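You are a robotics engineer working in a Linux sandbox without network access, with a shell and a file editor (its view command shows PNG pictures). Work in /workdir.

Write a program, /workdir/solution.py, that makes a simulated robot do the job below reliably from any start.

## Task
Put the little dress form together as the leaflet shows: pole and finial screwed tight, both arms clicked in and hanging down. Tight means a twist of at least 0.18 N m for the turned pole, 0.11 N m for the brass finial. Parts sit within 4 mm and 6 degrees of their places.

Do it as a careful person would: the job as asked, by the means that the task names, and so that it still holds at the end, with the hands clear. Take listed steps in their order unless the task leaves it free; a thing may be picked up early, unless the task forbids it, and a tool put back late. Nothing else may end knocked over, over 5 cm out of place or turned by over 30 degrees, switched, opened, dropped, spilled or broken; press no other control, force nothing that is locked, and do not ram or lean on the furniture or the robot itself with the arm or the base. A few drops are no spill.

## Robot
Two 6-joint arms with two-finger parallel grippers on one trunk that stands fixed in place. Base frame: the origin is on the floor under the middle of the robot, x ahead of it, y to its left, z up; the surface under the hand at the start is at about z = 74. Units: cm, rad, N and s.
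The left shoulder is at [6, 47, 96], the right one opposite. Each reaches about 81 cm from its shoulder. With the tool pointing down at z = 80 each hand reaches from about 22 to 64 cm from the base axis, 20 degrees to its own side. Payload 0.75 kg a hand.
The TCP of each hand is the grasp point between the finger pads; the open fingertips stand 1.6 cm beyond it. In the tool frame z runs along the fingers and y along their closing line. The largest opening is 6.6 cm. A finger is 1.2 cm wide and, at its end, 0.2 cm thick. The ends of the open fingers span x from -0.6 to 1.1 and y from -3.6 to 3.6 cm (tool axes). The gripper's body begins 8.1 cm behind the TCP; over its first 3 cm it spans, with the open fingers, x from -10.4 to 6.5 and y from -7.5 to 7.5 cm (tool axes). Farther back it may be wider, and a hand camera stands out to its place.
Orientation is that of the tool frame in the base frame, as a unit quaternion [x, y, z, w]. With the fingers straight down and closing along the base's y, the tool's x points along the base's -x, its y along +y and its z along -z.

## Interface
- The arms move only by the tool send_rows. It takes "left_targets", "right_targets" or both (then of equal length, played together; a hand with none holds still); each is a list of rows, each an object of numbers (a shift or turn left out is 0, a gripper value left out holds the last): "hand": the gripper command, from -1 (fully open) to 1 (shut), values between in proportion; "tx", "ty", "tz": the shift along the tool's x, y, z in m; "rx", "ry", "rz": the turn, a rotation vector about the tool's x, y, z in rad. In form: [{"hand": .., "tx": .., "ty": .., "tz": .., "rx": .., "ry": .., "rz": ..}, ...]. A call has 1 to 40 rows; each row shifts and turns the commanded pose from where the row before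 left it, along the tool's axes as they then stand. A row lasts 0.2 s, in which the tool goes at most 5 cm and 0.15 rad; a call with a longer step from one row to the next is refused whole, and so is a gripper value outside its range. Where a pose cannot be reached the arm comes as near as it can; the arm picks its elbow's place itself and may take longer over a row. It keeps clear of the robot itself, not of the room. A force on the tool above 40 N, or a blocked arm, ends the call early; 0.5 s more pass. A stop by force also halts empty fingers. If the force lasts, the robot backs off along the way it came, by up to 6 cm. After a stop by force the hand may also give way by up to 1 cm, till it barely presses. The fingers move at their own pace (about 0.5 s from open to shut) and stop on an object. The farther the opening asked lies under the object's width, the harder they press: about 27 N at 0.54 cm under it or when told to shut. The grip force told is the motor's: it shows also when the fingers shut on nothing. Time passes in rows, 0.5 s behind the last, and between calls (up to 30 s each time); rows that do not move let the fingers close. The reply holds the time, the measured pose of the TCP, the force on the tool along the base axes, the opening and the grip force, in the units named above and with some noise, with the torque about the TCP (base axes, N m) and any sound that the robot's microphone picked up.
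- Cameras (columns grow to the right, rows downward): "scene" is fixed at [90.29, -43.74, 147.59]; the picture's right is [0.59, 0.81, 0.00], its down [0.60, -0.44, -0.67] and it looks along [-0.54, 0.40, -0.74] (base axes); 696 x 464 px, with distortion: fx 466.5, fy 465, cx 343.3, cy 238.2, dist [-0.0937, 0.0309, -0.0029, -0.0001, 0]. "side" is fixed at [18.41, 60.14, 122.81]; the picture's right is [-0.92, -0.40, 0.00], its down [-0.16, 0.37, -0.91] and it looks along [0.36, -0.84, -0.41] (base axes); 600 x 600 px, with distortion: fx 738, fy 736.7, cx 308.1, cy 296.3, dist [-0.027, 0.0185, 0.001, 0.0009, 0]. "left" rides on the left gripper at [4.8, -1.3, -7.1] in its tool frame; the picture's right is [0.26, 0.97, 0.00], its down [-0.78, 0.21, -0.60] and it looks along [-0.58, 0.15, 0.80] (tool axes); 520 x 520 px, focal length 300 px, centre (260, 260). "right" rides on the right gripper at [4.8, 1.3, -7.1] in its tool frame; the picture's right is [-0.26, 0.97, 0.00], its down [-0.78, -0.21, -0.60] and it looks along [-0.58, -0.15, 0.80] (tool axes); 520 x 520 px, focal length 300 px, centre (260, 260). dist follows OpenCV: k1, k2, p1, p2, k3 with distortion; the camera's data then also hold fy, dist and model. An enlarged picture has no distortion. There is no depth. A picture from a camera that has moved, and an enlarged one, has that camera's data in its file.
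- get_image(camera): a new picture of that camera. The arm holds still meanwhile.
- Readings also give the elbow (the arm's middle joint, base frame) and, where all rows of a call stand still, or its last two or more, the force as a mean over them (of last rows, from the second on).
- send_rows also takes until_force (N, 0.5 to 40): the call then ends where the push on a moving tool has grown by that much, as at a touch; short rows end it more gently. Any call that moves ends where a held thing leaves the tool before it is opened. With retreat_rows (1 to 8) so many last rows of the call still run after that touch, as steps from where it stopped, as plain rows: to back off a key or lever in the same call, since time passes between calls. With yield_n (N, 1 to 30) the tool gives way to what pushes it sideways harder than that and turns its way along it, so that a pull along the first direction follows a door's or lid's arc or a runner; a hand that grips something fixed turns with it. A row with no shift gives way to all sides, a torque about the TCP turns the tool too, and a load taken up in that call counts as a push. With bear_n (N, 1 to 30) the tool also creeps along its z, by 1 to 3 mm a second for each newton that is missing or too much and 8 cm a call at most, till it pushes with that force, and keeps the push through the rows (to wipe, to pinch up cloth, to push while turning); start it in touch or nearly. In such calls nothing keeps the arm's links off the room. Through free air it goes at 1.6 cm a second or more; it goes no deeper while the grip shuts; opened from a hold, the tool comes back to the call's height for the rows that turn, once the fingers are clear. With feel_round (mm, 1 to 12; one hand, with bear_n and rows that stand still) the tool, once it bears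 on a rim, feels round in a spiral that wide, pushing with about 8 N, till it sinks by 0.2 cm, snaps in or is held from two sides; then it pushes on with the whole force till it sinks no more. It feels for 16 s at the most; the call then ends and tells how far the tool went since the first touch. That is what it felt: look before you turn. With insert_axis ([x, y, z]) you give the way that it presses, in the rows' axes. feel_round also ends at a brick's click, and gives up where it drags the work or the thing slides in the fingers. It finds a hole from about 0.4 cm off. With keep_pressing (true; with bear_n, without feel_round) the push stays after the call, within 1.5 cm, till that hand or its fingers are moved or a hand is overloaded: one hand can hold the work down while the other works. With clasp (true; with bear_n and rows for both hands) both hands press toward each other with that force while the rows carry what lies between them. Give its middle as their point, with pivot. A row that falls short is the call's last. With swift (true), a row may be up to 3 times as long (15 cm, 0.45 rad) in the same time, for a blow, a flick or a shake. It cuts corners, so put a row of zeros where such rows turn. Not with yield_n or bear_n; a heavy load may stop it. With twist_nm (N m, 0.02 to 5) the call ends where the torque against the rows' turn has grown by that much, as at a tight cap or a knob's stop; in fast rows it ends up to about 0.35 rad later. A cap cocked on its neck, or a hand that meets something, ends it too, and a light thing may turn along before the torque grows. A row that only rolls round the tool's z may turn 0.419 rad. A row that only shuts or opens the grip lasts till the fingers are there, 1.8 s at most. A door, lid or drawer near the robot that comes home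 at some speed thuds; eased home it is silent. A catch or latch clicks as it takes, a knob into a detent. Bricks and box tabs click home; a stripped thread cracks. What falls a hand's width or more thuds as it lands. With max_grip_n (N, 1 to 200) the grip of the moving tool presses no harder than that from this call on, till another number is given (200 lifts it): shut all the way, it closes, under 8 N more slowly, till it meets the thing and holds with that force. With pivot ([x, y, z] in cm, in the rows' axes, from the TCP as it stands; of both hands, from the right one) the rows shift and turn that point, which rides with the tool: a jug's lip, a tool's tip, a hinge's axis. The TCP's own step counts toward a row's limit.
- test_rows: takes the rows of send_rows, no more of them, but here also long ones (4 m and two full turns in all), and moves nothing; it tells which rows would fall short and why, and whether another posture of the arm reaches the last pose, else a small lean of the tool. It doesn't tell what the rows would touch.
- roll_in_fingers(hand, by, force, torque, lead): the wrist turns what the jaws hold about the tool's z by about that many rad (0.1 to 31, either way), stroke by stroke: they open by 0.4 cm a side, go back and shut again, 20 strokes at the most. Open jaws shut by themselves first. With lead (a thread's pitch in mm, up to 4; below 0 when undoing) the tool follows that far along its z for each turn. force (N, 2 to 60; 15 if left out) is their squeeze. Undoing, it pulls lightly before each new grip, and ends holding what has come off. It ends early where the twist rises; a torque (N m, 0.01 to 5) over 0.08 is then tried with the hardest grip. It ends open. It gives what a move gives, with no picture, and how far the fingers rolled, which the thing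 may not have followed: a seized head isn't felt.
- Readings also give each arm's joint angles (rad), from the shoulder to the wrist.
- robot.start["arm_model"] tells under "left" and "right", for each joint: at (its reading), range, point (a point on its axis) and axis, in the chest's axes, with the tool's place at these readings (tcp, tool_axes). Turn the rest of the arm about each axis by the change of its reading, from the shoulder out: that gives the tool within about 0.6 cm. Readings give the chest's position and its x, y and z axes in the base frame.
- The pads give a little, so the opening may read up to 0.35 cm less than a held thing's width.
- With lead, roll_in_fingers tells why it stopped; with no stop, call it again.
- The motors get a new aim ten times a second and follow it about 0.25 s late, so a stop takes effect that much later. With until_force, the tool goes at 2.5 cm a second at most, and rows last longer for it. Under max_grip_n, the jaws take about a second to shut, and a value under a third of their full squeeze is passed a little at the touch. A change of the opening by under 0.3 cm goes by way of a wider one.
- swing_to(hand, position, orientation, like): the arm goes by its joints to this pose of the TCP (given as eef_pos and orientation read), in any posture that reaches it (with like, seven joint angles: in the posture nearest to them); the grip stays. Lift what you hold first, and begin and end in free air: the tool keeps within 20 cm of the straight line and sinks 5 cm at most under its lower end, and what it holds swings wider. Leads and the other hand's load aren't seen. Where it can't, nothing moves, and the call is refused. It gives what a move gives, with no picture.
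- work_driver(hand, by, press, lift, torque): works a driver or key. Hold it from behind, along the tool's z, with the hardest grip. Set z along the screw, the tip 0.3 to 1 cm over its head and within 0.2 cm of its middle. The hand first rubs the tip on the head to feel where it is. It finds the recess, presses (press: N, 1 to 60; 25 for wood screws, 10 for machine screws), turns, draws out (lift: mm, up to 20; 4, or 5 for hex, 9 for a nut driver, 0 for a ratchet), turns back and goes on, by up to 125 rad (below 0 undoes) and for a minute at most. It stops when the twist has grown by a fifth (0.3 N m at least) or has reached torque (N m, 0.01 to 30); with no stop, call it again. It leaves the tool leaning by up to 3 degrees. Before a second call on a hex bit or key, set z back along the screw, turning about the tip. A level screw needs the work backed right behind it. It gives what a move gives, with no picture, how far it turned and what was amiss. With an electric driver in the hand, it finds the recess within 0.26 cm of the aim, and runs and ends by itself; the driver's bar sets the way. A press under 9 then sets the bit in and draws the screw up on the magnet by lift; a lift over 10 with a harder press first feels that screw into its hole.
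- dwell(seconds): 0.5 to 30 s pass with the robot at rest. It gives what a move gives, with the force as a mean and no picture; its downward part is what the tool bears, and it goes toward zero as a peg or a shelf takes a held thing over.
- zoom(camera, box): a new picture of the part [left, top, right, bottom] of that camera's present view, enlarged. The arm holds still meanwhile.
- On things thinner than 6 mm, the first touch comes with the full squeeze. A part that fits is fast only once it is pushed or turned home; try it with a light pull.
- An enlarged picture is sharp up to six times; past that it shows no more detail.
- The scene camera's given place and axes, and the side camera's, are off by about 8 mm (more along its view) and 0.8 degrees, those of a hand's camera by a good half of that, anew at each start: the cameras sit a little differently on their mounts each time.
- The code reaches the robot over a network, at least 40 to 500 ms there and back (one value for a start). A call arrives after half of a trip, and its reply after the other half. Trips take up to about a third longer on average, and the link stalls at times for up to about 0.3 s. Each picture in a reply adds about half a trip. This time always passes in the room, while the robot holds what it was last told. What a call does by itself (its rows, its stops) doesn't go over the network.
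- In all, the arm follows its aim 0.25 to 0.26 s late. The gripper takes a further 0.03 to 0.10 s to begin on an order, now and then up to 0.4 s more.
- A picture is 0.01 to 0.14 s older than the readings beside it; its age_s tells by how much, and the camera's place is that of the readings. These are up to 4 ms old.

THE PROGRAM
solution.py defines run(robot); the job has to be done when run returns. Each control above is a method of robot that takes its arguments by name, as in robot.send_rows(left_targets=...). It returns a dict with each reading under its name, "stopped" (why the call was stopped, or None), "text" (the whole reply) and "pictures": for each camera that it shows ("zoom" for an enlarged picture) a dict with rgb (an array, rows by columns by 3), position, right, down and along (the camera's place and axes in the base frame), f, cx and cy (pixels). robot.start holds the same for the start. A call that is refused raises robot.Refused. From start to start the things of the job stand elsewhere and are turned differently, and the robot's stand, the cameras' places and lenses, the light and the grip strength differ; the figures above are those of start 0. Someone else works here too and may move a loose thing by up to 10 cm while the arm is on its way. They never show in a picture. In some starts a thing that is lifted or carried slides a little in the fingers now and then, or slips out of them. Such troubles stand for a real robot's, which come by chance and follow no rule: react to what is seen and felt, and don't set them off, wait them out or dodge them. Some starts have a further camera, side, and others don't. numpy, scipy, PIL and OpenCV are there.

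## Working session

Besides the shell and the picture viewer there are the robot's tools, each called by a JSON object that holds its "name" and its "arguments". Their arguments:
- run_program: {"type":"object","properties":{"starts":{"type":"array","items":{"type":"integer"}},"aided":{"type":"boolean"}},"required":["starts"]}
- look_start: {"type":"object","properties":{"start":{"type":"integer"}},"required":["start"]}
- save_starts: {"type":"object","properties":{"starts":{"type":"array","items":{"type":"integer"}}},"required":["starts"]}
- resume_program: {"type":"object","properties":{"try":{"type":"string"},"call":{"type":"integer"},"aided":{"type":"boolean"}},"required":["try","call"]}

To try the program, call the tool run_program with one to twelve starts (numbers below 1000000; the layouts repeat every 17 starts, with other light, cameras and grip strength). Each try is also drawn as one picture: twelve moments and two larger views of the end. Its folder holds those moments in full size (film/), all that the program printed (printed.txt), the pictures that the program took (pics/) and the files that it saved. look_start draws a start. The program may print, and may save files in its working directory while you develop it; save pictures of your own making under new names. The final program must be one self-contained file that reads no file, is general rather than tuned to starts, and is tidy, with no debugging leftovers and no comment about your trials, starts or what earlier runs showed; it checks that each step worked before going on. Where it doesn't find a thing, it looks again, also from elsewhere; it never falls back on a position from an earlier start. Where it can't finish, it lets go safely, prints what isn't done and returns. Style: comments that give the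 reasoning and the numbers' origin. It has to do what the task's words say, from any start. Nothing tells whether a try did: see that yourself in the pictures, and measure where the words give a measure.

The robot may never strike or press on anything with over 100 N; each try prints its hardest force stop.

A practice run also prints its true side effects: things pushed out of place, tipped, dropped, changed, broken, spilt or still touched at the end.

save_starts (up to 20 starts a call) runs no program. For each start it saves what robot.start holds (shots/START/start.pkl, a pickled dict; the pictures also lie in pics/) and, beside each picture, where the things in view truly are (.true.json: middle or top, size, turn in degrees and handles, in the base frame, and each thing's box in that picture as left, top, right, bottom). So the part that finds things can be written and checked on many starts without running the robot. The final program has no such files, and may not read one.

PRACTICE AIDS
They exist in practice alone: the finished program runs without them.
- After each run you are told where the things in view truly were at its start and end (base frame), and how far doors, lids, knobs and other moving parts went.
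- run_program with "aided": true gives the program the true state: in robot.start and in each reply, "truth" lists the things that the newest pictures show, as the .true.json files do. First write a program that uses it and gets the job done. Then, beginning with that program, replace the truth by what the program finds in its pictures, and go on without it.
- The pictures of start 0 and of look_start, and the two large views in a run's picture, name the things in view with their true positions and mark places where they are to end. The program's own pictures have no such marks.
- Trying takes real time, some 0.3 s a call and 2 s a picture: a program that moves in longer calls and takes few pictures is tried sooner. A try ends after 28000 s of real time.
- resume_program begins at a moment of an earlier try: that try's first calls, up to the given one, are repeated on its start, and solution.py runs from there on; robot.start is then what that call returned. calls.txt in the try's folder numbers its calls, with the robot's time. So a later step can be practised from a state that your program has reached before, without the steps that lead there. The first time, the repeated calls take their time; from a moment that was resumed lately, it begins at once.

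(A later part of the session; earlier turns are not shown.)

```bash
cd /workdir; cat src/30_picture.py src/35_search.py src/40_belief.py
```

```text
# ---------------------------------------------------------------------------------------------
# Pictures: fitting a known shape to the edges in one picture
# ---------------------------------------------------------------------------------------------
def camera_pose(picture):
    u, _, vt = np.linalg.svd(np.c_[picture["right"], picture["down"], picture["along"]])
    return frame(picture["position"], u @ vt)


class View:
    """A picture without distortion and the best present guess at its camera's pose."""

    def __init__(self, picture):
        self.rgb = np.ascontiguousarray(picture["rgb"])
        self.pose = camera_pose(picture)
        self.focal = float(picture["f"])
        self.centre = np.array([picture["cx"], picture["cy"]]) - 0.5  # pixel centres count from 0
        if picture.get("dist") is not None:
            given, wanted = (np.array([[self.focal, 0, self.centre[0]], [0, fy, self.centre[1]], [0, 0, 1]])
                             for fy in (picture["fy"], self.focal))
            self.rgb = cv2.undistort(self.rgb, given, np.array(picture["dist"], float), None, wanted)
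        self.size = np.array(self.rgb.shape[1::-1])
        # The root evens out the grain between dark and bright areas.
        self.tone = np.sqrt(cv2.GaussianBlur(self.rgb.astype(np.float32), (0, 0), 0.7) + 4)
        self.slope = [cv2.Sobel(self.tone, cv2.CV_32F, i, 1 - i, scale=1 / 8) for i in (1, 0)]
        self.grain = max(float(np.median(np.linalg.norm(self.slope[0][::4, ::4], axis=2))), 0.04)

    @property
    def eye(self):
        return self.pose[:3, 3]

    def project(self, points):
        local = (np.asarray(points, float) - self.eye) @ self.pose[:3, :3]
        return local[..., :2] / np.maximum(local[..., 2:], 1e-3) * self.focal + self.centre

    def ray(self, pixel):
        return unit(self.pose[:3, :3] @ np.r_[(pixel - self.centre) / self.focal, 1])

    def on_plane(self, pixel, z):
        ray = self.ray(pixel)
        return self.eye + ray * (z - self.eye[2]) / min(ray[2], -1e-3)

    def shows(self, points, screens=()):
        pixel = self.project(points)
        seen = ((pixel > 3) & (pixel < self.size - 4)).all(1)
        seen[seen] = ~hidden(points[seen], self.eye, screens)
        return seen

    def pixel_rates(self, points, origin):
        """How the points' pixels move with a twist about origin: shape (n, 2, 6)."""
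        R = self.pose[:3, :3]
        local = (points - self.eye) @ R
        by_shift = (R.T[:2] - (local[:, :2] / local[:, 2:])[..., None] * R[:, 2]) \
            * (self.focal / local[:, 2])[:, None, None]
        return np.concatenate([by_shift, np.cross((points - origin)[:, None], by_shift)], 2)

    def edge_maps(self, scale=1.0, window=np.s_[:, :]):
        """For each of eight directions of the normal, how clearly an edge runs near each pixel."""
        gx, gy = (g[window] for g in self.slope)
        xx, xy, yy = (gx * gx).sum(2), (gx * gy).sum(2), (gy * gy).sum(2)
        for c, s, _ in map(level, np.arange(8) * np.pi / 8):
            across = c * c * xx + 2 * c * s * xy + s * s * yy
            power = np.maximum(across - 3 * (xx + yy - across), 0)
            support = cv2.dilate((power / (power + (4 * self.grain) ** 2)).astype(np.float32), np.ones((3, 3)))
            support = cv2.resize(support, None, fx=scale, fy=scale, interpolation=cv2.INTER_AREA)
            yield cv2.GaussianBlur(support, (0, 0), 0.8)

    def edge_strength(self, pixel, normal, kind, reach, tape_px):
        """Strength of an edge (or of a dark line) in half-pixel steps along each normal."""
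        steps = np.arange(-reach, reach + 0.1, 0.5)
        tangent = normal[:, ::-1] * [-1, 1]

        def sample(image, rows=slice(None), offset=0.0):
            line = pixel[rows, None] + normal[rows, None] * (steps + offset)[:, None]
            return sum(cv2.remap(image, (line + d * tangent[rows, None]).astype(np.float32), None,
                                 cv2.INTER_LINEAR, borderMode=cv2.BORDER_REPLICATE) for d in (-1.5, 0, 1.5)) / 3

        gx, gy = sample(self.slope[0]), sample(self.slope[1])
        across, along = (((gx * d[:, :1, None] + gy * d[:, 1:, None]) ** 2).sum(2) for d in (normal, tangent))
        strength = np.sqrt(np.maximum(across - 3 * along, 0))
        tape = kind == TAPE
        if tape.any():
            one, middle, other = (sample(self.tone, tape, d).sum(2) for d in (-tape_px, 0, tape_px))
            strength[tape] = np.maximum(np.minimum(one, other) - middle, 0) / 4
        return steps, strength


class Edges:
    """The edges that a shape at `pose` would show in a view; without screens, also beyond its rim."""

    def __init__(self, view, solids, pose, screens, spacing=5):
        distance = np.linalg.norm(pose[:3, 3] - view.eye)
        self.px_per_cm = view.focal / distance
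        eye = carry(inverse(pose), view.eye)
        gap = max(spacing / self.px_per_cm, 0.08)
        found = [solid.edges(eye, gap) for solid in solids]
        points, tangent, kind = map(np.concatenate, zip(*found))
        stuffed = np.repeat([solid.colour == "linen" for solid in solids], [len(f[0]) for f in found])
        own = ~hidden(points, eye, [(np.eye(4), solids)])
        seen = own.copy()
        if screens is not None:
            seen[own] = view.shows(carry(pose, points[own]), screens)
        self.share = seen.sum() / max(own.sum(), 1)
        self.points, self.tangent, self.kind = points[seen], tangent[seen], kind[seen]
        # The shapes are good to about 0.12 mm, stuffed ones to 0.4 mm. Such an error runs on
        # along an edge for 1 and 2.5 cm, so the points there share it.
        self.blur = np.where(stuffed[seen], 0.04, 0.012) * view.focal / np.linalg.norm(self.points - eye, axis=1)
        self.shared_variance = self.blur ** 2 * np.maximum(np.where(stuffed[seen], 2.5, 1) / gap, 1)

    def pixels(self, view, pose):
        pixel = view.project(carry(pose, self.points))
        tangent = unit(view.project(carry(pose, self.points + 0.01 * self.tangent)) - pixel)
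        return pixel, tangent[:, ::-1] * [1, -1]

    def peaks(self, view, pose, reach):
        """Pixels, normals, and for each the offsets and weights of the edges found nearby."""
        pixel, normal = self.pixels(view, pose)
        steps, s = view.edge_strength(pixel, normal, self.kind, reach, max(2.0, 0.12 * self.px_per_cm))
        a, b, c = s[:, :-2], s[:, 1:-1], s[:, 2:]
        peak = (b > a) & (b >= c)
        offset = steps[1:-1] + peak * 0.25 * (a - c) / np.minimum(a - 2 * b + c, -1e-6)
        # Clear of the grain counts most; among clear edges the stronger one is preferred.
        weight = peak * b ** 4 / (b ** 4 + (2.2 * view.grain) ** 4) * (0.5 + 0.5 * b / (b + 0.5))
        return pixel, normal, offset, weight


def direction_of(normal):
    return np.rint(np.arctan2(normal[:, 1], normal[:, 0]) / np.pi * 8).astype(int) % 8


def nearest_edge(offset, weight, now, width):
    """Soft choice among the edges near each point: their mean offset and the trust in it."""
    pull = weight * np.exp(-0.5 * ((offset - now[:, None]) / width[:, None]) ** 2)
    total = pull.sum(1)
    return (pull * offset).sum(1) / (total + 1e-9), total / (total + 0.15)


def best_shift(view, pixel, normal, kind, spread):
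    """The shift in the picture, within the 2x2 covariance `spread`, that lays most edges."""
    reach = min(3.2 * np.sqrt(np.linalg.eigvalsh(spread)[-1]), 200)
    scale = min(1.0, 30 / reach)
    n = int(reach * scale) + 1
    low, high = np.floor(pixel.min(0) - reach - 4).astype(int), np.ceil(pixel.max(0) + reach + 4).astype(int)
    low, high = np.maximum(low, 0), np.minimum(high, view.size)
    direction = direction_of(normal)
    cells = np.rint((pixel - low + 0.5) * scale - 0.5).astype(int) + 2
    votes = np.zeros((2 * n + 1, 2 * n + 1))
    for d, support in enumerate(view.edge_maps(scale, np.s_[low[1]:high[1], low[0]:high[0]])):
        support = np.pad(support, n + 2)
        for x, y in cells[direction == d]:
            votes += support[y:y + 2 * n + 1, x:x + 2 * n + 1]
    shifts = np.stack(np.meshgrid(np.arange(-n, n + 1), np.arange(-n, n + 1)), -1) / scale
    unlikely = ((shifts @ np.linalg.inv(spread + np.eye(2))) * shifts).sum(-1)
    return shifts.reshape(-1, 2)[np.argmax(votes / len(kind) - 0.006 * unlikely)], 1 / scale


class Fit:
    """A shape fitted to a view, starting from a guess whose twist has covariance `prior`."""
    PIXEL_SD = 1.0  # neighbouring edge points share their errors, so each counts for little

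    def __init__(self, view, solids, guess, prior, screens):
        self.pose, self.support, self.share, self.count = guess, 0.0, 0.0, 0
        edges = Edges(view, solids, guess, screens)
        self.share = edges.share
        if len(edges.points) < 10:
            return
        stiffness = np.linalg.inv(prior + 1e-10 * np.eye(6))
        rates = view.pixel_rates(carry(guess, edges.points), guess[:3, 3])
        mean = rates.mean(0)
        spread = mean @ prior @ mean.T
        width = np.sqrt(np.einsum("nij,jk,nik->", rates, prior, rates) / len(rates))
        if width > 3:
            shift, cell = best_shift(view, *edges.pixels(view, guess), edges.kind, spread)
            gain = prior @ mean.T @ np.linalg.inv(spread + 0.25 * np.eye(2))
            self.pose = nudged(guess, gain @ shift)
            left = prior - gain @ mean @ prior
            width = max(1.5 * cell, np.sqrt(np.einsum("nij,jk,nik->", rates, left, rates) / len(rates)))
        widths = np.geomspace(np.clip(width, 1.5, 9), 0.8, 4 if width < 3 else 7)
        for step, width in enumerate(widths):
            if step in (0, 3) and np.abs(self.pose - guess).max() > 0.03:
                edges = Edges(view, solids, self.pose, screens)
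                if len(edges.points) < 10:
                    return
            wide = np.hypot(width, edges.blur)
            pixel, normal, offset, weight = edges.peaks(view, self.pose, np.ceil(2.5 * wide.max() + 1))
            rates = view.pixel_rates(carry(self.pose, edges.points), self.pose[:3, 3])
            J = np.einsum("ni,nij->nj", normal, rates)
            so_far, move = twist_between(guess, self.pose), np.zeros(6)
            for _ in range(3):
                target, trust = nearest_edge(offset, weight, J @ move, wide)
                weighted = J.T * trust / (max(width, self.PIXEL_SD) ** 2 + edges.shared_variance)
                self.information = weighted @ J
                self.evidence = weighted @ (target + J @ so_far)
                move = np.linalg.solve(self.information + stiffness, self.evidence) - so_far
            self.pose = nudged(self.pose, move)
        self.twist = so_far + move
        self.surprise = self.twist @ stiffness @ self.twist
        self.edges, self.share, self.count = edges, edges.share, len(trust)
        self.support = float(nearest_edge(offset, weight, J @ move, np.hypot(0.85, edges.blur))[1].mean() / 0.85)
# ---------------------------------------------------------------------------------------------
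# Searching a picture for a part that may lie anywhere on the table
# ---------------------------------------------------------------------------------------------
BENCH = np.array([[20.0, -45.0], [74.0, 45.0]])  # corners of the area that either hand reaches
# Log ratios to the table's colour (brightness, red to blue, red to green), and their scatter.
COLOURS = {"brass": ((-0.85, 1.05, 0.24), (0.6, 0.45, 0.1)), "iron": ((-1.15, -0.03, 0), (0.35, 0.09, 0.06)),
           "wood": ((-1.05, 0.42, 0.24), (0.45, 0.22, 0.12)), "linen": ((-0.3, 0.16, 0.05), (0.5, 0.09, 0.05))}


def grid(low, high, step):
    """Points on the table between two corners, as rows of an array."""
    x, y = np.meshgrid(np.arange(low[0], high[0], step), np.arange(low[1], high[1], step), indexing="ij")
    return np.c_[x.ravel(), y.ravel(), np.full(x.size, TABLE_Z)]


def pick(image, pixel, *layer):
    """The image's values at these pixels; those of its rim for pixels outside."""
    x, y = np.moveaxis(np.rint(pixel).astype(int), -1, 0)
    return image[(np.clip(y, 0, image.shape[0] - 1), np.clip(x, 0, image.shape[1] - 1), *layer)]


class Search:
    def __init__(self, view, screens):
        self.view, self.screens = view, [(inverse(view.pose) @ pose, solids) for pose, solids in screens]
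        table = grid(BENCH[0] + 10, BENCH[1] - 15, 1)
        colours = pick(view.tone, view.project(table[view.shows(table)])) if view.shows(table).sum() > 50 \
            else view.tone[::8, ::8].reshape(-1, 3)
        # The table is the brighter half of what shows there.
        light = colours.sum(1)
        red, green, blue = np.moveaxis(2 * np.log(view.tone / np.median(colours[light >= np.median(light)], 0)), -1, 0)
        shade = np.dstack([(red + green + blue) / 3, red - blue, red - green])
        self.likeness = {name: np.exp(-0.5 * (((shade - mean) / sd) ** 2).sum(2)).astype(np.float16)
                         for name, (mean, sd) in COLOURS.items()}
        support = np.dstack(list(view.edge_maps()))
        # Print and wood grain have edges of all directions, which count for nothing.
        self.support = (support - 0.6 * np.sort(support, 2)[..., 2:3]).astype(np.float16)
        gradient = np.sqrt(sum((g ** 2).sum(2) for g in view.slope))
        plain = (shade[..., 0] > -0.6) & (np.abs(shade[..., 1] - 0.03) < 0.14) & (gradient < 0.25 + 3 * view.grain)
        self.plain = cv2.erode(cv2.medianBlur(plain.astype(np.uint8), 3), np.ones((5, 5), np.uint8)) > 0

    def refresh(self):
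        """Set the view's pose by what has been learnt about its camera since."""
        view, camera = self.view, self.view.camera
        view.pose = camera.pose if view.joints is None else camera.parent.tool(view.joints) @ camera.local

    def robot_screens(self):
        return [(self.view.pose @ pose, solids) for pose, solids in self.screens]

    def colour_match(self, solids, pose, screens):
        """How well the faces that the part turns to the camera have their colours. Small pieces of
        another colour count for more than their area, for they tell which way round it lies."""
        eye, total, weight = carry(inverse(pose), self.view.eye), 0.0, 1e-9
        for solid in solids:
            if solid.colour in COLOURS:
                points = solid.skin(eye, 60 if solid is solids[0] else 30)
                points = carry(pose, points[~hidden(points, eye, [(np.eye(4), solids)])])
                scores = pick(self.likeness[solid.colour], self.view.project(points[self.view.shows(points, screens)]))
                total, weight = total + scores.sum(dtype=float), weight + len(scores)
        return total / weight

    def guesses(self, solids, rests, taken):
        """The best poses, by edges and colour, among the poses of rest shifted all over the table,
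        leaving out where the `taken` convex things show. An outline serves for a tile of 18 cm."""
        view, found, body = self.view, [], solids[0]
        likeness = self.likeness[body.colour].astype(np.float32)
        for corners in taken:
            if ((corners - view.eye) @ view.pose[:3, 2]).min() > 1:
                cv2.fillConvexPoly(likeness, cv2.convexHull(np.rint(view.project(corners)).astype(np.int32)), 0)
        promising = cv2.blur(likeness, (7, 7)) > 0.25 + 0.1 * (body.colour == "linen")
        for corner in grid(*BENCH, 18):
            step = np.clip(2 * np.linalg.norm(corner + [9, 9, 0] - view.eye) / view.focal, 0.2, 0.4)
            spots = grid(corner, corner + 18, max(step, 0.05 * body.reach))
            core = spots + carry(rests[0] @ body.pose, body.middle)
            spots = spots[view.shows(core) & pick(promising, view.project(core))]
            for rest in rests if len(spots) else ():
                pose, shifts = shifted(rest, spots.mean(0)), (spots - spots.mean(0))[:, None]
                skin = carry(pose, body.skin(carry(inverse(pose), view.eye), 40))
                tint = pick(likeness, view.project(skin + shifts)).mean(1) if len(skin) else np.zeros(1)
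                if tint.max() < 0.35:
                    continue
                shifts, tint = shifts[tint >= 0.35], tint[tint >= 0.35]
                edges = Edges(view, solids[:1], pose, None, 7)
                directions = direction_of(edges.pixels(view, pose)[1])
                lines = pick(self.support, view.project(carry(pose, edges.points) + shifts), directions)
                score = lines[:, edges.kind != TAPE].mean(1, np.float32) + 0.4 * tint
                for _ in range(3):
                    best = score.argmax()
                    found.append((score[best], shifted(pose, shifts[best, 0])))
                    score[np.linalg.norm(shifts - shifts[best], axis=2)[:, 0] < 1.5] = 0
        return distinct(found, 5)


def distinct(scored, count):
    """The best few of these (score, pose) pairs that lie 1.5 cm or 20 degrees apart."""
    kept = []
    for _, pose in sorted(scored, key=lambda pair: -pair[0]):
        if len(kept) < count and all(np.abs(twist_between(pose, other) * [1, 1, 1, 4, 4, 4]).max() > 1.5
                                     for other in kept):
            kept.append(pose)
    return kept
# ---------------------------------------------------------------------------------------------
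# Belief: one Kalman filter over the arms' errors, the cameras' mounts and the parts' poses
# ---------------------------------------------------------------------------------------------
class Belief:
    """Holds the joint covariance. Each node keeps its own estimate and takes corrections."""

    def __init__(self):
        self.covariance, self.nodes = np.zeros((0, 0)), []

    def add(self, node, sd):
        node.belief, node.slot = self, len(self.covariance) + np.arange(len(sd))
        self.covariance = np.pad(self.covariance, (0, len(sd)))
        self.nodes.append(node)
        self.forget(node.slot, sd)

    def forget(self, slot, sd):
        self.covariance[slot], self.covariance[:, slot] = 0, 0
        self.loosen(slot, sd)

    def loosen(self, slot, sd):
        self.covariance[slot, slot] += np.square(sd)

    def save(self):
        return self.covariance.copy(), [dict(vars(node)) for node in self.nodes]

    def restore(self, saved):
        self.covariance = saved[0].copy()
        for node, state in zip(self.nodes, saved[1]):
            vars(node).update(state)

    def blank(self):
        return np.zeros((6, len(self.covariance)))

    def spread(self, H):
        return H @ self.covariance @ H.T

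    def update(self, H, information, evidence):
        """Take in a measurement of H @ state, given in information form (may be singular)."""
        PH = self.covariance @ H.T
        gain = PH @ np.linalg.inv(np.eye(len(H)) + information @ H @ PH)
        self.covariance -= gain @ information @ PH.T
        self.covariance = (self.covariance + self.covariance.T) / 2
        change = gain @ evidence
        for node in self.nodes:
            node.correct(change[node.slot])


class Linkage:
    """Where an arm's tool truly is. The readings are off by joint offsets (the task's 2 to 6
    degrees) and by the place of the arm's base; a small wandering error covers the rest."""
    SD = np.r_[0.03, 0.02, 0.02, 0.05, 0.04, 0.04, [0.5] * 3, 0.007, 0.007, 1e-4]
    WANDER_SD = np.r_[[0.07] * 3, [0.003] * 3]

    def __init__(self, belief, side):
        self.shoulder, self.joints = SHOULDER[side], np.zeros(6)
        self.errors = np.zeros(18)  # joint offsets, twist of the base, wandering twist of the tool
        belief.add(self, np.r_[self.SD, self.WANDER_SD])

    def correct(self, change):
        self.errors = self.errors + change

    def base(self):
        return nudged(frame(self.shoulder), self.errors[6:12]) @ frame(-self.shoulder)

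    def tool(self, q):
        T = self.base() @ chain(self.shoulder, q + self.errors[:6])[0]
        return frame(T[..., :3, 3] + self.errors[12:15], turn(self.errors[15:]) @ T[..., :3, :3])

    def postures(self, T):
        """The joint readings at which the tool truly is at T."""
        T = inverse(self.base()) @ nudged(T, -self.errors[12:])
        return [q - self.errors[:6] for q in solve_arm(self.shoulder, T)]

    @property
    def pose(self):
        return self.tool(self.joints)

    def sensitivity(self, point):
        H = self.belief.blank()
        H[:, self.slot] = np.hstack([jacobian(self.shoulder, self.joints + self.errors[:6], point),
                                     screws(np.eye(3), self.shoulder, point),
                                     screws(np.eye(3), self.pose[:3, 3], point)])
        return H

    def moved_to(self, q):
        """The wandering error fades with the way that the joints have gone."""
        keep = np.exp(-np.abs(q - self.joints).sum() / 0.8)
        self.joints, slot = q, self.slot[12:]
        self.errors[12:] *= keep
        self.belief.covariance[slot] *= keep
        self.belief.covariance[:, slot] *= keep
        self.belief.loosen(slot, self.WANDER_SD * np.sqrt(1 - keep ** 2))


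class Body:
    """A camera or a part. It rides on a parent (an arm or a part), or stands in the room."""

    def __init__(self, belief, parent, local, sd):
        self.parent, self.local = parent, local
        belief.add(self, sd)

    def correct(self, change):
        self.local = nudged(self.local, change)

    @property
    def pose(self):
        return self.local if self.parent is None else self.parent.pose @ self.local

    def sensitivity(self, point):
        H = self.belief.blank() if self.parent is None else self.parent.sensitivity(point)
        axes = np.eye(3) if self.parent is None else self.parent.pose[:3, :3]
        H[:, self.slot] = screws(axes, self.pose[:3, 3], point)
        return H

    def put(self, parent, pose, sd):
        """Start afresh at this pose in the room, from now on riding on parent."""
        self.parent, self.local = parent, pose if parent is None else inverse(parent.pose) @ pose
        self.belief.forget(self.slot, sd)
```

```bash
cd /workdir; cat src/50_hand.py
```

```text
# ---------------------------------------------------------------------------------------------
# One arm with its gripper: readings, rows, and moves that make up for the joints' friction
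# ---------------------------------------------------------------------------------------------
OPEN = 6.6
TIP = 1.6  # the fingertips stand this far beyond the TCP


class Trouble(Exception):
    """A step did not work out as planned."""


class Link:
    """The robot's controls. Notes what the microphone picks up, and makes a refusal a Trouble."""

    def __init__(self, robot):
        self.robot, self.start, self.sounds = robot, robot.start, []

    def __getattr__(self, control):
        def call(**arguments):
            try:
                reply = getattr(self.robot, control)(**arguments)
            except self.robot.Refused as refusal:
                raise Trouble(f"{control} was refused: {refusal}")
            self.sounds += re.findall("snap|click|pop|crack", str(reply.get("heard")))
            return reply
        return call


def finger(side):
    """A finger at no opening. Rows: z, half width, and the inner and outer face's y."""
    sections = [(TIP, 0.65, 0, 0.2), (-1, 1.5, 0.15, 1.25), (-4.5, 2.7, 0.45, 2.4), (-6, 3.3, 0.55, 2.7),
                (-8.7, 2.4, 0.65, 2.7)]
    return Block([(x, side * y, z) for z, half, *faces in sections for x in (-half, half) for y in faces])


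FINGERS = {side: finger(side) for side in (1, -1)}
# The jaws' rail, the motor housing, the camera, and the bracket on the side opposite the camera.
PALM = [box((-3.4, 3.4), (-7.5, 7.5), (-12, -8.1)), box((-3.2, 3.2), (-3.2, 3.2), (-23, -12)),
        box((3, 6.9), (-3.2, 3.2), (-11.5, -7.1)), box((-12, -3), (-2.7, 2.7), (-16.5, -10.5))]


def roomy(q):
    """How far the arm is from meeting itself: the wrist its own column or upper arm, and the
    bracket on the gripper the forearm."""
    tool, elbow, wrist, _ = chain(np.zeros(3), q)
    forearm = np.einsum("...i,...ij->...j", unit(elbow - wrist), tool[..., :3, :3])
    corners = np.array([[-12, y, HAND - 16.5] for y in (-2.7, 0, 2.7)])
    along = np.maximum(forearm @ corners.T, 0)
    bracket = np.sqrt((corners ** 2).sum(1) - along ** 2).min(-1) - 2.5
    column = np.maximum(np.linalg.norm(wrist[..., :2], axis=-1) - 12, wrist[..., 2] - 20)
    return np.minimum(bracket, np.minimum(column, np.linalg.norm(wrist, axis=-1) - 16))


def strain(q):
    """The shoulder's torque (N m) with the iron foot in the hand: weights times their levers."""
    tool, elbow, wrist, _ = chain(np.zeros(3), q)
    return sum(weight * np.linalg.norm(point[..., :2], axis=-1) / 100
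               for weight, point in ((8.1, elbow), (7.7, wrist), (10.5, tool[..., :3, 3])))


class Camera(Body):
    def __init__(self, belief, parent, local, sd, name, robot):
        super().__init__(belief, parent, local, sd)
        self.name, self.lens = name, View(robot.start["pictures"][name])

    def preview(self, pose=None):
        """A view that serves to tell where things would show."""
        self.lens.pose = self.pose if pose is None else pose
        return self.lens


class Hand:
    """Friction leaves each joint free play: it stands still while its command is within BAND
    (measured by reversing each joint) and trails by half of that while it moves. So commands lead
    by that half. A steady sag does not matter: `command` is reckoned anew from each joint that moved."""
    BAND = np.array([9, 17, 13, 3, 4, 8]) * 1e-3
    STIFFNESS = np.array([43, 265, 227, 78, 37, 10.4]) * 100  # N cm per rad, from force against lag
    GRAIN = 6e-4  # a change of a joint below this is not worth asking for
    REVERSAL = np.array([1.2, 2, 2, 4, 3, 4]) * 1e-3  # and below this not worth crossing the band for
    STRAIGHT = 0.22  # a wrist bent by less is too near its singular posture

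    def __init__(self, robot, belief, side):
        self.robot, self.side, self.shoulder = robot, side, SHOULDER[side]
        self.linkage = Linkage(belief, side)
        self.read(robot.start)
        self.command, self.way = self.joints, np.zeros(6)
        self.shut, self.held, self.way_out, self.taken_from = False, None, None, None
        self.strength = 11.8  # N m; the shoulder stalls at about 12.5, though it holds and lowers more
        self.mount = inverse(self.read_pose) @ camera_pose(robot.start["pictures"][side])
        self.camera = Camera(belief, self.linkage, self.mount, [0.35] * 3 + [0.007] * 3, side, robot)

    @property
    def joints(self):
        return self.linkage.joints

    @property
    def pose(self):
        return self.linkage.pose

    def read(self, reply):
        name = self.side + "_"
        self.gap, self.grip_force = reply[name + "finger_gap"], reply[name + "grasp_force"]
        self.force, self.moment = np.array(reply[name + "wrist_force"]), np.array(reply[name + "moment"])
        self.read_pose = frame(reply[name + "eef_pos"], Rotation.from_quat(reply[name + "orientation"]).as_matrix())
        self.locate(self.read_pose, np.delete(reply[name + "joint angles"], 2) * MIRROR[self.side], 7e-4)

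    def locate(self, pose, q, q_sd):
        """Joint angles from the tool's pose, which is read more finely than they are."""
        sd = np.repeat([0.015, 7e-4], 3)
        J = jacobian(self.shoulder, q) / sd[:, None]
        error = twist_between(chain(self.shoulder, q)[0], pose) / sd
        self.linkage.moved_to(q + np.linalg.solve(J.T @ J + np.eye(6) / q_sd ** 2, J.T @ error))

    def solids(self, pose=None, gap=None):
        """The gripper as (pose, solids) pairs."""
        pose, gap = self.pose if pose is None else pose, self.gap if gap is None else gap
        return [(pose, PALM)] + [(pose @ frame((0, side * gap / 2, 0)), [f]) for side, f in FINGERS.items()]

    def postures(self, pose, spare=0.06):
        """Joint readings that bring the tool to pose, clear of the limits, the nearest first."""
        fit = [q for q in self.linkage.postures(pose)
               if (q > JOINT_LOW + spare).all() and (q < JOINT_HIGH - spare).all()
               and q[2] > 0.3 + 2 * spare and abs(q[4]) > self.STRAIGHT / 2 + 2 * spare and roomy(q) > 15 * spare]
        return sorted(fit, key=lambda q: np.abs(q - self.joints).sum())

    def posture(self, pose, near=None, spare=0.01):
        """The posture for a pose that lies on the same branch as the present one."""
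        near = self.joints if near is None else near
        for q in self.postures(pose, spare):
            if np.abs(q - near).max() < 1.2:
                return q
        raise Trouble(f"the {self.side} arm does not reach there")

    def rows(self, commands, gap=None):
        poses = chain(self.shoulder, np.array([self.command, *commands]))[0]
        rows = []
        for before, after in zip(poses, poses[1:]):
            step = inverse(before) @ after
            rows.append(dict(zip(("tx", "ty", "tz", "rx", "ry", "rz"),
                                 map(float, np.r_[step[:3, 3] / 100, turn_of(step[:3, :3])]))))
        if gap is not None:
            rows[0]["hand"], self.shut = 1 - 2 * gap / OPEN, False
        return rows

    def send(self, rows, **options):
        for first in range(0, len(rows), 40):
            reply = self.robot.send_rows(**{self.side + "_targets": rows[first:first + 40]}, **options)
            self.read(reply)
            if reply["stopped"]:
                break
        return reply

    def follow(self, path, rest=2, gap=None):
        """Run through the postures of path, a row each, then put the commands back into the
        middle of the bands so that the joints stop creeping. Returns what is left to go."""
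        start = q = self.joints
        commands, way = [], np.zeros(6)
        for goal in path:
            moving = np.abs(goal - q) > self.GRAIN
            way = np.where(moving, np.sign(goal - q), way)
            q = np.where(moving, goal, q)
            if not commands:
                commands.append(start + way * self.BAND / 2)
            commands.append(q + way * self.BAND / 2)
        reply = self.send(self.rows(commands + commands[-1:] * rest + [q], gap))
        left = q - self.joints
        stuck = np.abs(self.joints - start) < self.GRAIN
        self.command, self.way = np.where(stuck, q, self.joints), np.zeros(6)
        if reply["stopped"]:
            self.command = self.joints
            raise Trouble(f"the {self.side} arm was stopped: {reply['stopped']}")
        return left

    def travel(self, waypoints, gap=None):
        """Go through postures on straight lines of the joints, easing off at each corner."""
        path, q, speed = [], self.joints, 3.5 if self.held is None else 2.5
        for goal in waypoints:
            if q[4] * goal[4] < 0:
                # Rows cannot tell the robot which way to pass a straight wrist; a swing can.
                edge = np.sign(q[4]) * self.STRAIGHT
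                before, after = (q + (goal - q) * np.clip((q[4] - e) / (q[4] - goal[4]), 0, 1) for e in (edge, -edge))
                self.follow(path + self.eased(q, before, speed), 1, gap)
                self.swing(after)
                path, q = [], self.joints
            path += self.eased(q, goal, speed)
            q = goal
        self.follow(path, 3, gap)

    def eased(self, q, goal, speed):
        """Rows may be 5 cm and 0.15 rad long; the eased line is pi/2 faster in its middle."""
        poses = chain(self.shoulder, np.linspace(q, goal, 30))[0]
        length = max(np.linalg.norm(np.diff(poses[:, :3, 3], axis=0), axis=1).max() * 29 / speed,
                     np.linalg.norm(np.diff(poses[:, :3, :3], axis=0), axis=(1, 2)).max() * 29 / 0.18,
                     np.abs(goal - q).max() / 0.16)
        count = int(length * np.pi / 2) + 1
        return [q + (goal - q) * (1 - np.cos(np.pi * i / count)) / 2 for i in range(1, count + 1)]

    def swing(self, q):
        pose = chain(self.shoulder, q)[0]
        self.read(self.robot.swing_to(hand=self.side, position=pose[:3, 3].tolist(),
                                      orientation=Rotation.from_matrix(pose[:3, :3]).as_quat().tolist(),
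                                      like=np.insert(q * MIRROR[self.side], 2, 0).tolist()))
        self.command, self.way = self.joints, np.zeros(6)

    def line(self, goal, pace):
        """Postures along the straight line of the tool to goal, pace cm apart."""
        start, path = self.pose, [self.joints]
        twist = twist_between(start, goal)
        count = int(max(np.linalg.norm(twist[:3]) / pace, np.linalg.norm(twist[3:]) / 0.08)) + 1
        for i in range(1, count + 1):
            path.append(self.posture(nudged(start, twist * i / count), path[-1]))
        return path[1:]

    def glide(self, goal, pace=1.0):
        self.follow(self.line(goal, pace))
        return twist_between(self.pose, goal)

    def settle(self, goal, within=0.07, tries=4, lever=0.0):
        """Bring the tool to goal in free air, judged at `lever` cm beyond the TCP. The robot's
        aims scatter by about 0.5 mm, so this is partly a matter of trying again."""
        point = np.array([0, 0, lever])
        for attempt in range(tries + 1):
            off = max(np.linalg.norm(carry(goal, point) - carry(self.pose, point)),
                      5 * np.linalg.norm(twist_between(self.pose, goal)[3:]))
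            if off < within or attempt == tries:
                return off
            self.glide(goal)

    def feed(self, goal, axis=None, gain=0.5):
        """One row to goal, and the joints stay at the edges of their bands: the steadiest way to
        make a short move. Only a share of the last error is made up, since about half of it is
        scatter; none along `axis`, where it may come from a touch. Returns what is left to go."""
        expected = self.command - self.way * self.BAND / 2
        error = self.joints - expected
        if axis is not None:
            J = jacobian(self.shoulder, self.joints)
            error -= np.linalg.solve(J, np.r_[axis, 0, 0, 0]) * (axis @ J[:3] @ error)
        error *= np.where(self.way == 0, np.sign(gain), gain)
        step = self.posture(goal) - expected - error
        way = np.where(np.abs(step) > self.REVERSAL, np.sign(step), self.way)
        moves = step * way > 0
        self.command = self.command + moves * error
        command = self.command + moves * step + (way - self.way) * self.BAND / 2
        if self.send(self.rows([command]) + [{}])["stopped"]:
            self.command, self.way = self.joints, np.zeros(6)
            raise Trouble(f"the {self.side} arm met something hard")
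        self.command, self.way = command, way
        return twist_between(self.pose, goal)[:3]

    def push(self, goal, force, step=0.3, gain=0.0):
        """Go on to goal in steps; True if the push grows by `force` first. While all joints keep
        going one way their friction is steady, and the force reads to about 1 N."""
        axis = unit(goal[:3, 3] - self.pose[:3, 3])
        ahead = (goal[:3, 3] - self.linkage.tool(self.command - self.way * self.BAND / 2)[:3, 3]) @ axis
        left, free = (goal[:3, 3] - self.pose[:3, 3]) @ axis, self.force @ axis
        while left > step / 2:
            ahead -= step
            lag = self.feed(shifted(goal, -axis * ahead), axis, gain) @ axis
            before, left = left, ahead + lag
            if free - self.force @ axis > force or lag > 1 + force / 5:
                return True
            if before - left > step / 2:
                free = (free + self.force @ axis) / 2
        return False

    def roll(self, angle, **options):
        """Turn the last joint alone; rows that do only that may be 0.419 rad long."""
        count = int(abs(angle) / 0.41) + 1
        stopped = self.send([{"rz": float(angle / count)}] * count, **options)["stopped"]
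        self.command = self.command + [0, 0, 0, 0, 0, angle]
        if stopped:
            self.command, self.way = self.joints, np.zeros(6)
        return stopped

    def lean(self, force, point):
        """The change of the command that makes the arm press with this force at the point."""
        return jacobian(self.shoulder, self.joints, point)[:3].T @ force / self.STIFFNESS

    def relax(self):
        """Stop pushing."""
        q = self.joints
        self.send(self.rows([q]))
        self.command, self.way = q, np.zeros(6)

    def grip(self, gap, force=200):
        self.shut = gap == 0
        self.send([{"hand": float(1 - 2 * min(gap, OPEN) / OPEN)}], max_grip_n=force)
```

```bash
cd /workdir; cat src/60_room.py
```

```text
# ---------------------------------------------------------------------------------------------
# The room: parts, what the arms have to keep clear of, and ways through it
# ---------------------------------------------------------------------------------------------
def skin_points(solids, gap=0.7):
    """Points all over the solids, about gap apart."""
    points = []
    for solid in solids:
        rows = np.arange(len(solid.z))
        for k in np.interp(np.linspace(0, solid.run[-1], int(solid.run[-1] / gap) + 2), solid.run, rows):
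            count = max(1, int(2 * np.pi * np.interp(k, rows, solid.radius[:, 0]) / gap + 0.99))
            ring = solid.surface(np.full(count, k), np.arange(count) * 2 * np.pi / count)[0]
            points.append(carry(solid.pose, ring))
    return np.concatenate(points)


def hull_of(points):
    """A coarse convex solid round the points: their extremes in 26 directions."""
    directions = np.array([d for d in itertools.product((-1, 0, 1), repeat=3) if any(d)])
    return Block(points[np.unique((points @ directions.T).argmax(0))])


def to_segments(points, a, b):
    """Distances (n, k) of k points from n segments."""
    along = b - a
    t = np.clip(((points - a[:, None]) * along[:, None]).sum(2) / (along * along).sum(1)[:, None], 0, 1)
    return np.linalg.norm(points - a[:, None] - t[..., None] * along[:, None], axis=2)


class Part(Body):
    def __init__(self, belief, name, solids, heavy=False):
        super().__init__(belief, None, np.eye(4), np.zeros(6))
        self.name, self.solids, self.heavy, self.known, self.lost = name, solids, heavy, False, False
        self.points = skin_points(solids)
        self.hull = hull_of(self.points)
        self.middle = (self.points.min(0) + self.points.max(0)) / 2
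        self.size = np.linalg.norm(self.points - self.middle, axis=1).max()
        self.girth = np.median(np.ptp(self.points, axis=0)) / 2

    @property
    def centre(self):
        return carry(self.pose, self.middle)

    @property
    def corners(self):
        return carry(self.pose, self.hull.corners)

    @property
    def stuffed(self):
        return self.solids[0].colour == "linen"

    def rests(self):
        """The poses in which the part is laid out, about the table's origin, without their twins."""
        if self.solids is ARM:
            # It lies with its peg level; the thick end lifts its axis by 0.022.
            rest = frame(UP * 0.99, about(1, np.pi / 2 - 0.022) @ about(2, np.pi / 2))
            rest = shifted(rest, -carry(rest @ ARM[0].pose, ARM[0].middle) * [1, 1, 0])
            return [frame(R=about(2, yaw)) @ rest for yaw in np.arange(45) * 8 * DEG]
        return [frame(R=about(2, yaw)) for yaw in np.arange(9 if self.stuffed else 1) * 20 * DEG]

    def falls(self):
        """The same for a part that has fallen: a flat one upside down, a long one on its side, the
        torso on its front or back. The top sinks by the angle at which two rims touch the table."""
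        ways = {"turned pole": [(4, 90)], "brass finial": [(-12, 90)], "linen torso": [(-1, 90), (5, -90)],
                "pin dish": [(90, 0)], "neck cap": [(90, 0)]}
        for sunk, spin in ways.get(self.name, ()):
            fall = frame(R=about(1, (90 + sunk) * DEG) @ about(2, spin * DEG))
            fall = shifted(fall, -np.r_[carry(fall, self.solids[0].middle)[:2], carry(fall, self.points)[:, 2].min()])
            yield [frame(R=about(2, yaw)) @ fall for yaw in np.arange(1 if sunk == 90 else 45) * 8 * DEG]

    @property
    def wrong_way_up(self):
        return self.pose[2, 0] > np.sin(28 * DEG) if self.solids is ARM else self.pose[2, 2] < -0.7

    def lose(self):
        self.put(None, self.pose, np.zeros(6))
        self.known, self.lost = False, True

    def spun(self, pose, angle):
        """The pose after a turn about the part's length."""
        return pose @ self.solids[0].pose @ frame(R=about(2, angle)) @ inverse(self.solids[0].pose)

    def twins(self, pose):
        """A stuffed part looks much the same after half a turn about its length."""
        return [pose, self.spun(pose, np.pi)] if self.stuffed else [pose]

    def loosen_spin(self, sd):
        twist = twist_between(self.local, self.spun(self.local, 0.01)) * 100 * sd * self.stuffed
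        self.belief.covariance[np.ix_(self.slot, self.slot)] += np.outer(twist, twist)

    def tipped(self, tools, ends):
        """Whether these tool poses tip a heavy part so far that it would swivel in the fingers."""
        up = ends[0, 2, :3]
        limit = max(12 * DEG, angle_between(up, ends[1, 2, :3]) + 12 * DEG)
        return self.heavy and (tools[:, 2, :3] @ up).min() < np.cos(limit)

    def unsettle(self):
        """Allow for all the ways in which it can have moved: between the pads, on the table, or
        within the play of the stud that it sits on, and with all that is under it."""
        if isinstance(self.parent, Linkage):
            self.belief.loosen(self.slot, [0.7, 0.03, 0.7, 0.01, 0.2, 0.02])
        elif self.parent is None:
            self.belief.loosen(self.slot, [0.4, 0.4, 0, 0, 0, 0.08])
        else:
            self.belief.loosen(self.slot, [0.03, 0.03, 0.1, 0.1 if self.solids is ARM else 0.008, 0.008, 0.06])
            self.parent.unsettle()
        if self.solids is not ARM or not isinstance(self.parent, Part):
            self.loosen_spin(0.25)

    @property
    def root(self):
        return self.parent.root if isinstance(self.parent, Part) else self

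    def rides_on(self, other):
        node = self
        while isinstance(node, Body) and node is not other:
            node = node.parent
        return node is other


class Room:
    """Knows where things are, and plans the arms' ways between them."""
    LINK = 3.8  # radius of the arms' links
    CELL = 0.5  # of the table's map

    def __init__(self, hands, parts):
        self.hands, self.parts = hands, parts
        self.cells = grid(*BENCH, self.CELL)
        self.bare, self.clutter = np.zeros(len(self.cells), bool), np.zeros((0, 3))
        self.reaches = np.array([[52.0, 0]])  # (x, y) as far out as the table is known to be open

    @property
    def floor(self):
        """Travel stays above the cotton reels, and above the torso's height while that is not found."""
        return TABLE_Z + (3 if all(p.known for p in self.parts if p.solids is TORSO) else 22)

    def leaflet_x(self, y):
        """The leaflet stands behind all parts, askew by a few degrees at the most."""
        return (self.reaches[:, 0] - 0.15 * np.abs(np.asarray(y)[..., None] - self.reaches[:, 1])).max(-1)

    def as_image(self, cells):
        return cells.reshape(-1, int(np.ptp(BENCH[:, 1]) / self.CELL)).astype(np.uint8)

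    def pixels(self, points):
        return (points[..., 1::-1] - BENCH[0, ::-1]) / self.CELL

    def covered(self, parts, margin=0.0):
        """The table's map, marked where these parts stand."""
        image = self.as_image(np.zeros(len(self.cells)))
        for part in parts:
            cv2.fillConvexPoly(image, cv2.convexHull(np.rint(self.pixels(part.corners)).astype(np.int32)), 1)
        return cv2.distanceTransform(1 - image, cv2.DIST_L2, 5) * self.CELL <= margin

    def map_table(self, searches):
        """Find the bare table, what stands on it besides the parts, and the leaflet's foot line."""
        shown, plain = np.zeros((2, len(self.cells)))
        for search in searches:
            search.refresh()
            seen = search.view.shows(self.cells, search.robot_screens() + self.part_screens([]))
            shown += seen
            plain += seen & pick(search.plain, search.view.project(self.cells))
        # Tall things hide what lies behind them, so a third of the views is enough.
        under_parts = self.covered(self.parts, 1.6)
        bare = cv2.morphologyEx(self.as_image(plain > shown / 3) | under_parts, cv2.MORPH_OPEN, np.ones((5, 5)))
        bare = cv2.morphologyEx(bare, cv2.MORPH_CLOSE, np.ones((3, 3)))
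        islands = cv2.connectedComponents(bare, connectivity=4)[1]
        self.bare = np.isin(islands, islands[under_parts & (bare > 0)])
        outline = cv2.fillConvexPoly(0 * bare, cv2.convexHull(cv2.findNonZero(self.bare.astype(np.uint8))), 1)
        things = (cv2.erode(outline, np.ones((7, 7))) > 0) & ~self.bare & (self.as_image(shown > 0) > 0)
        things[1::2] = things[:, 1::2] = False
        # Bobbins and reels are all taken to be as high as the reels, 4.4 cm.
        self.clutter = np.vstack([self.cells[things.ravel()] + UP * z for z in (1.5, 4.4)])
        centres = np.array([p.centre for p in self.parts])
        column, row = np.rint(self.pixels(centres)).astype(int).T
        beyond = np.pad(self.bare[row.max():, column.min():column.max()], ((0, 1), (0, 0)))
        foot_line = centres[:, 0].max() + np.median(beyond.argmin(0)) * self.CELL
        self.reaches = np.array([(max(p.corners[:, 0].max() + 1, foot_line), p.centre[1]) for p in self.parts])

    def space(self, points, but):
        """How far points over the table are from its rim and from all that stands on it."""
        free = self.bare & ~self.covered([p for p in self.parts if p.known and p not in but])
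        distance = cv2.distanceTransform(np.pad(free, 1).astype(np.uint8), cv2.DIST_L2, 5) * self.CELL
        return pick(distance, self.pixels(points) + 1)

    def other(self, hand):
        return next(h for h in self.hands if h is not hand)

    def part_screens(self, but):
        return [(p.pose, p.solids) for p in self.parts if p.known and p not in but]

    def screens(self, camera, but=()):
        """All that can hide something from the camera, as (pose, solids) pairs."""
        screens = self.part_screens(but)
        for hand in self.hands:
            if hand in but:
                continue
            palm, *fingers = hand.solids()
            screens += fingers
            if hand.camera is not camera:
                _, elbow, wrist, _ = chain(hand.shoulder, hand.joints + hand.linkage.errors[:6])
                screens += [palm] + [(frame(a, turn_between(UP, unit(b - a))), [LINK_BLOCK])
                                     for a, b in ((wrist, elbow), (elbow, hand.shoulder))]
        return screens

    def furniture(self, points):
        """Distance from the robot's own plate and from the leaflet, which leans back."""
        x, y, z = np.moveaxis(points, -1, 0)
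        plate = np.maximum(x - 19, z - 83.5)
        leaflet = np.maximum(0.9 * (self.leaflet_x(y) + 0.45 * (z - TABLE_Z) - x), z - TABLE_Z - 27)
        return np.minimum(plate, leaflet)

    def obstacles(self, hand, but):
        """Points with radii: the parts, the clutter and the other arm."""
        points = [self.clutter] + [carry(p.pose, p.points) for p in self.parts
                                   if p.known and p not in but and not p.rides_on(hand.linkage)]
        radii = [np.zeros(sum(map(len, points)))]
        other = self.other(hand)
        if other not in but:
            _, elbow, wrist, _ = chain(other.shoulder, other.joints + other.linkage.errors[:6])
            links = np.vstack([np.linspace(other.shoulder, elbow, 12), np.linspace(elbow, wrist, 12)])
            shell = np.vstack([carry(pose, s.shell) for pose, solids in other.solids() for s in solids])
            points += [links, shell]
            radii += [np.full(len(links), self.LINK + 1), np.full(len(shell), 0.5)]
        return np.vstack(points), np.concatenate(radii)

    def clearance(self, *arguments, **options):
        return self.clearances(*arguments, **options).min(0)

    def clearances(self, hand, postures, gap=None, load=None, but=(), floor=TABLE_Z, enough=5.0):
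        """For each posture, how far the arm stays above the floor and, up to `enough`, from all else.
        `load` is a list of (part, its pose in the tool); what the hand holds now, if left out."""
        postures = np.atleast_2d(postures)
        tools = hand.linkage.tool(postures)
        _, elbows, wrists, _ = chain(hand.shoulder, postures + hand.linkage.errors[:6])
        if load is None:
            load = [(p, inverse(hand.pose) @ p.pose) for p in self.parts if p.rides_on(hand.linkage)]
        pieces = [(pose, s) for pose, solids in hand.solids(np.eye(4), gap) for s in solids]
        pieces += [(pose, part.hull) for part, pose in load]
        corners = np.vstack([carry(pose, s.corners) for pose, s in pieces])
        corners = np.einsum("nij,kj->nki", tools[:, :3, :3], corners) + tools[:, None, :3, 3]
        links = np.linspace(elbows, wrists, 4).swapaxes(0, 1)
        height = np.minimum(corners[..., 2].min(1), links[..., 2].min(1) - self.LINK) - floor
        clear = np.minimum(self.furniture(corners).min(1), self.furniture(links).min(1) - self.LINK).clip(max=enough)
        points, radii = self.obstacles(hand, [*but, *(part for part, _ in load)])
        if len(points):
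            clear = np.minimum(clear, (to_segments(points, elbows, wrists) - radii).min(1) - self.LINK)
            local = np.einsum("nki,nij->nkj", points - tools[:, None, :3, 3], tools[:, :3, :3])
            for pose, solid in pieces:
                box_of = carry(pose, solid.corners)
                pad = enough + radii[:, None]
                i, k = np.nonzero(((local > box_of.min(0) - pad) & (local < box_of.max(0) + pad)).all(2))
                np.minimum.at(clear, i, solid.distance(carry(inverse(pose), local[i, k])) - radii[k])
        return np.array([height, clear])

    def raised(self, hand, q, height):
        """A posture with the tool higher up, drawn in and tipped outward as far as that takes."""
        pose = hand.linkage.tool(q)
        outward = level(heading(pose[:3, 3] - hand.shoulder))
        for inward, tip in [(0, 0), (0.3, 0.015), (0.6, 0.03), (0.9, 0.045)]:
            twist = height * np.r_[UP - inward * outward, tip * np.cross(outward, UP)]
            for higher in hand.postures(nudged(pose, twist)):
                if np.abs(higher - q).max() < 0.6 + 0.04 * height:
                    return higher
        return None

    def plan(self, hand, goal, gap=None, margin=2.5):
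        """Waypoints to goal. Near either end the way may be as tight as that end is."""
        start, floor = hand.joints, self.floor
        gap = max(hand.gap, gap or 0)
        ends = hand.linkage.tool(np.array([start, goal]))
        at_ends = self.clearances(hand, [start, goal], gap, floor=floor)

        def free(a, b):
            line = np.linspace(a, b, int(np.abs((b - a) * [60, 60, 45, 20, 20, 12]).sum() / 2.5) + 2)
            tools = hand.linkage.tool(line)
            away = (np.linalg.norm(tools[:, None, :3, 3] - ends[:, :3, 3], axis=2)
                    + 3 * np.linalg.norm(tools[:, None, :3, :3] - ends[:, :3, :3], axis=(2, 3)))
            needed = np.minimum(margin, (at_ends[:, None] - 0.3 + 0.15 * away).min(2))
            if a[4] * b[4] < 0:  # the swing through the straight wrist wants more room
                needed[:, np.abs(line[:, 4]) < hand.STRAIGHT] *= 2
            if roomy(line[1:]).min() < min(roomy(start), 0):
                return False
            if hand.held is not None:
                stalls = hand.held.solids is FOOT and b[1] < a[1] - 0.01 and strain(line).max() > hand.strength + 0.3
                if stalls or hand.held.tipped(tools, ends):
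                    return False
            return all((self.clearances(hand, line[i::4], gap, floor=floor, enough=needed.max()) >= needed[:, i::4]).all()
                       for i in range(min(4, len(line))))

        def free_back(a, b):
            return free(b, a)

        if free(start, goal):
            return [goal]
        outs, ins = [start], [goal]
        for height in (4, 9, 15, 22, 30):
            for ladder, joins in ((outs, free), (ins, free_back)):
                higher = self.raised(hand, ladder[0], height)
                if higher is not None and joins(ladder[-1], higher):
                    ladder.append(higher)
                    for i, j in itertools.product(range(len(outs)), range(len(ins))):
                        if (outs[i] is higher or ins[j] is higher) and free(outs[i], ins[j]):
                            return self.shortened(outs[:i + 1] + ins[j::-1], free)
        # Two trees of random postures grow toward each other.
        random, trees = np.random.default_rng(0), [[outs[:i + 1] for i in range(len(outs))],
                                                   [ins[:i + 1] for i in range(len(ins))]]
        for attempt in range(150):
            q = np.clip((start + goal) / 2 + [0, -0.4, 0, 0, 0, 0] + random.normal(size=6) * 0.45,
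                        JOINT_LOW + [0.1, 0.1, 0.5, 0.1, 0.1, 0.1], JOINT_HIGH - 0.1)
            q[4] = np.copysign(max(abs(q[4]), hand.STRAIGHT), q[4])
            joined = []
            for tree, joins in zip(trees, (free, free_back)):
                branch = min(tree, key=lambda b: np.abs(b[-1] - q).sum())
                if joins(branch[-1], q):
                    tree.append(branch + [q])
                    joined.append(branch)
            if len(joined) == 2:
                return self.shortened(joined[0] + [q] + joined[1][::-1], free)
        raise Trouble(f"no free way for the {hand.side} arm")

    @staticmethod
    def shortened(way, free):
        short = [way[0]]
        for i in range(1, len(way) - 1):
            if not free(short[-1], way[i + 1]):
                short.append(way[i])
        return short[1:] + way[-1:]


LINK_BLOCK = box((-3, 3), (-3, 3), (-3, FOREARM + 3))
```

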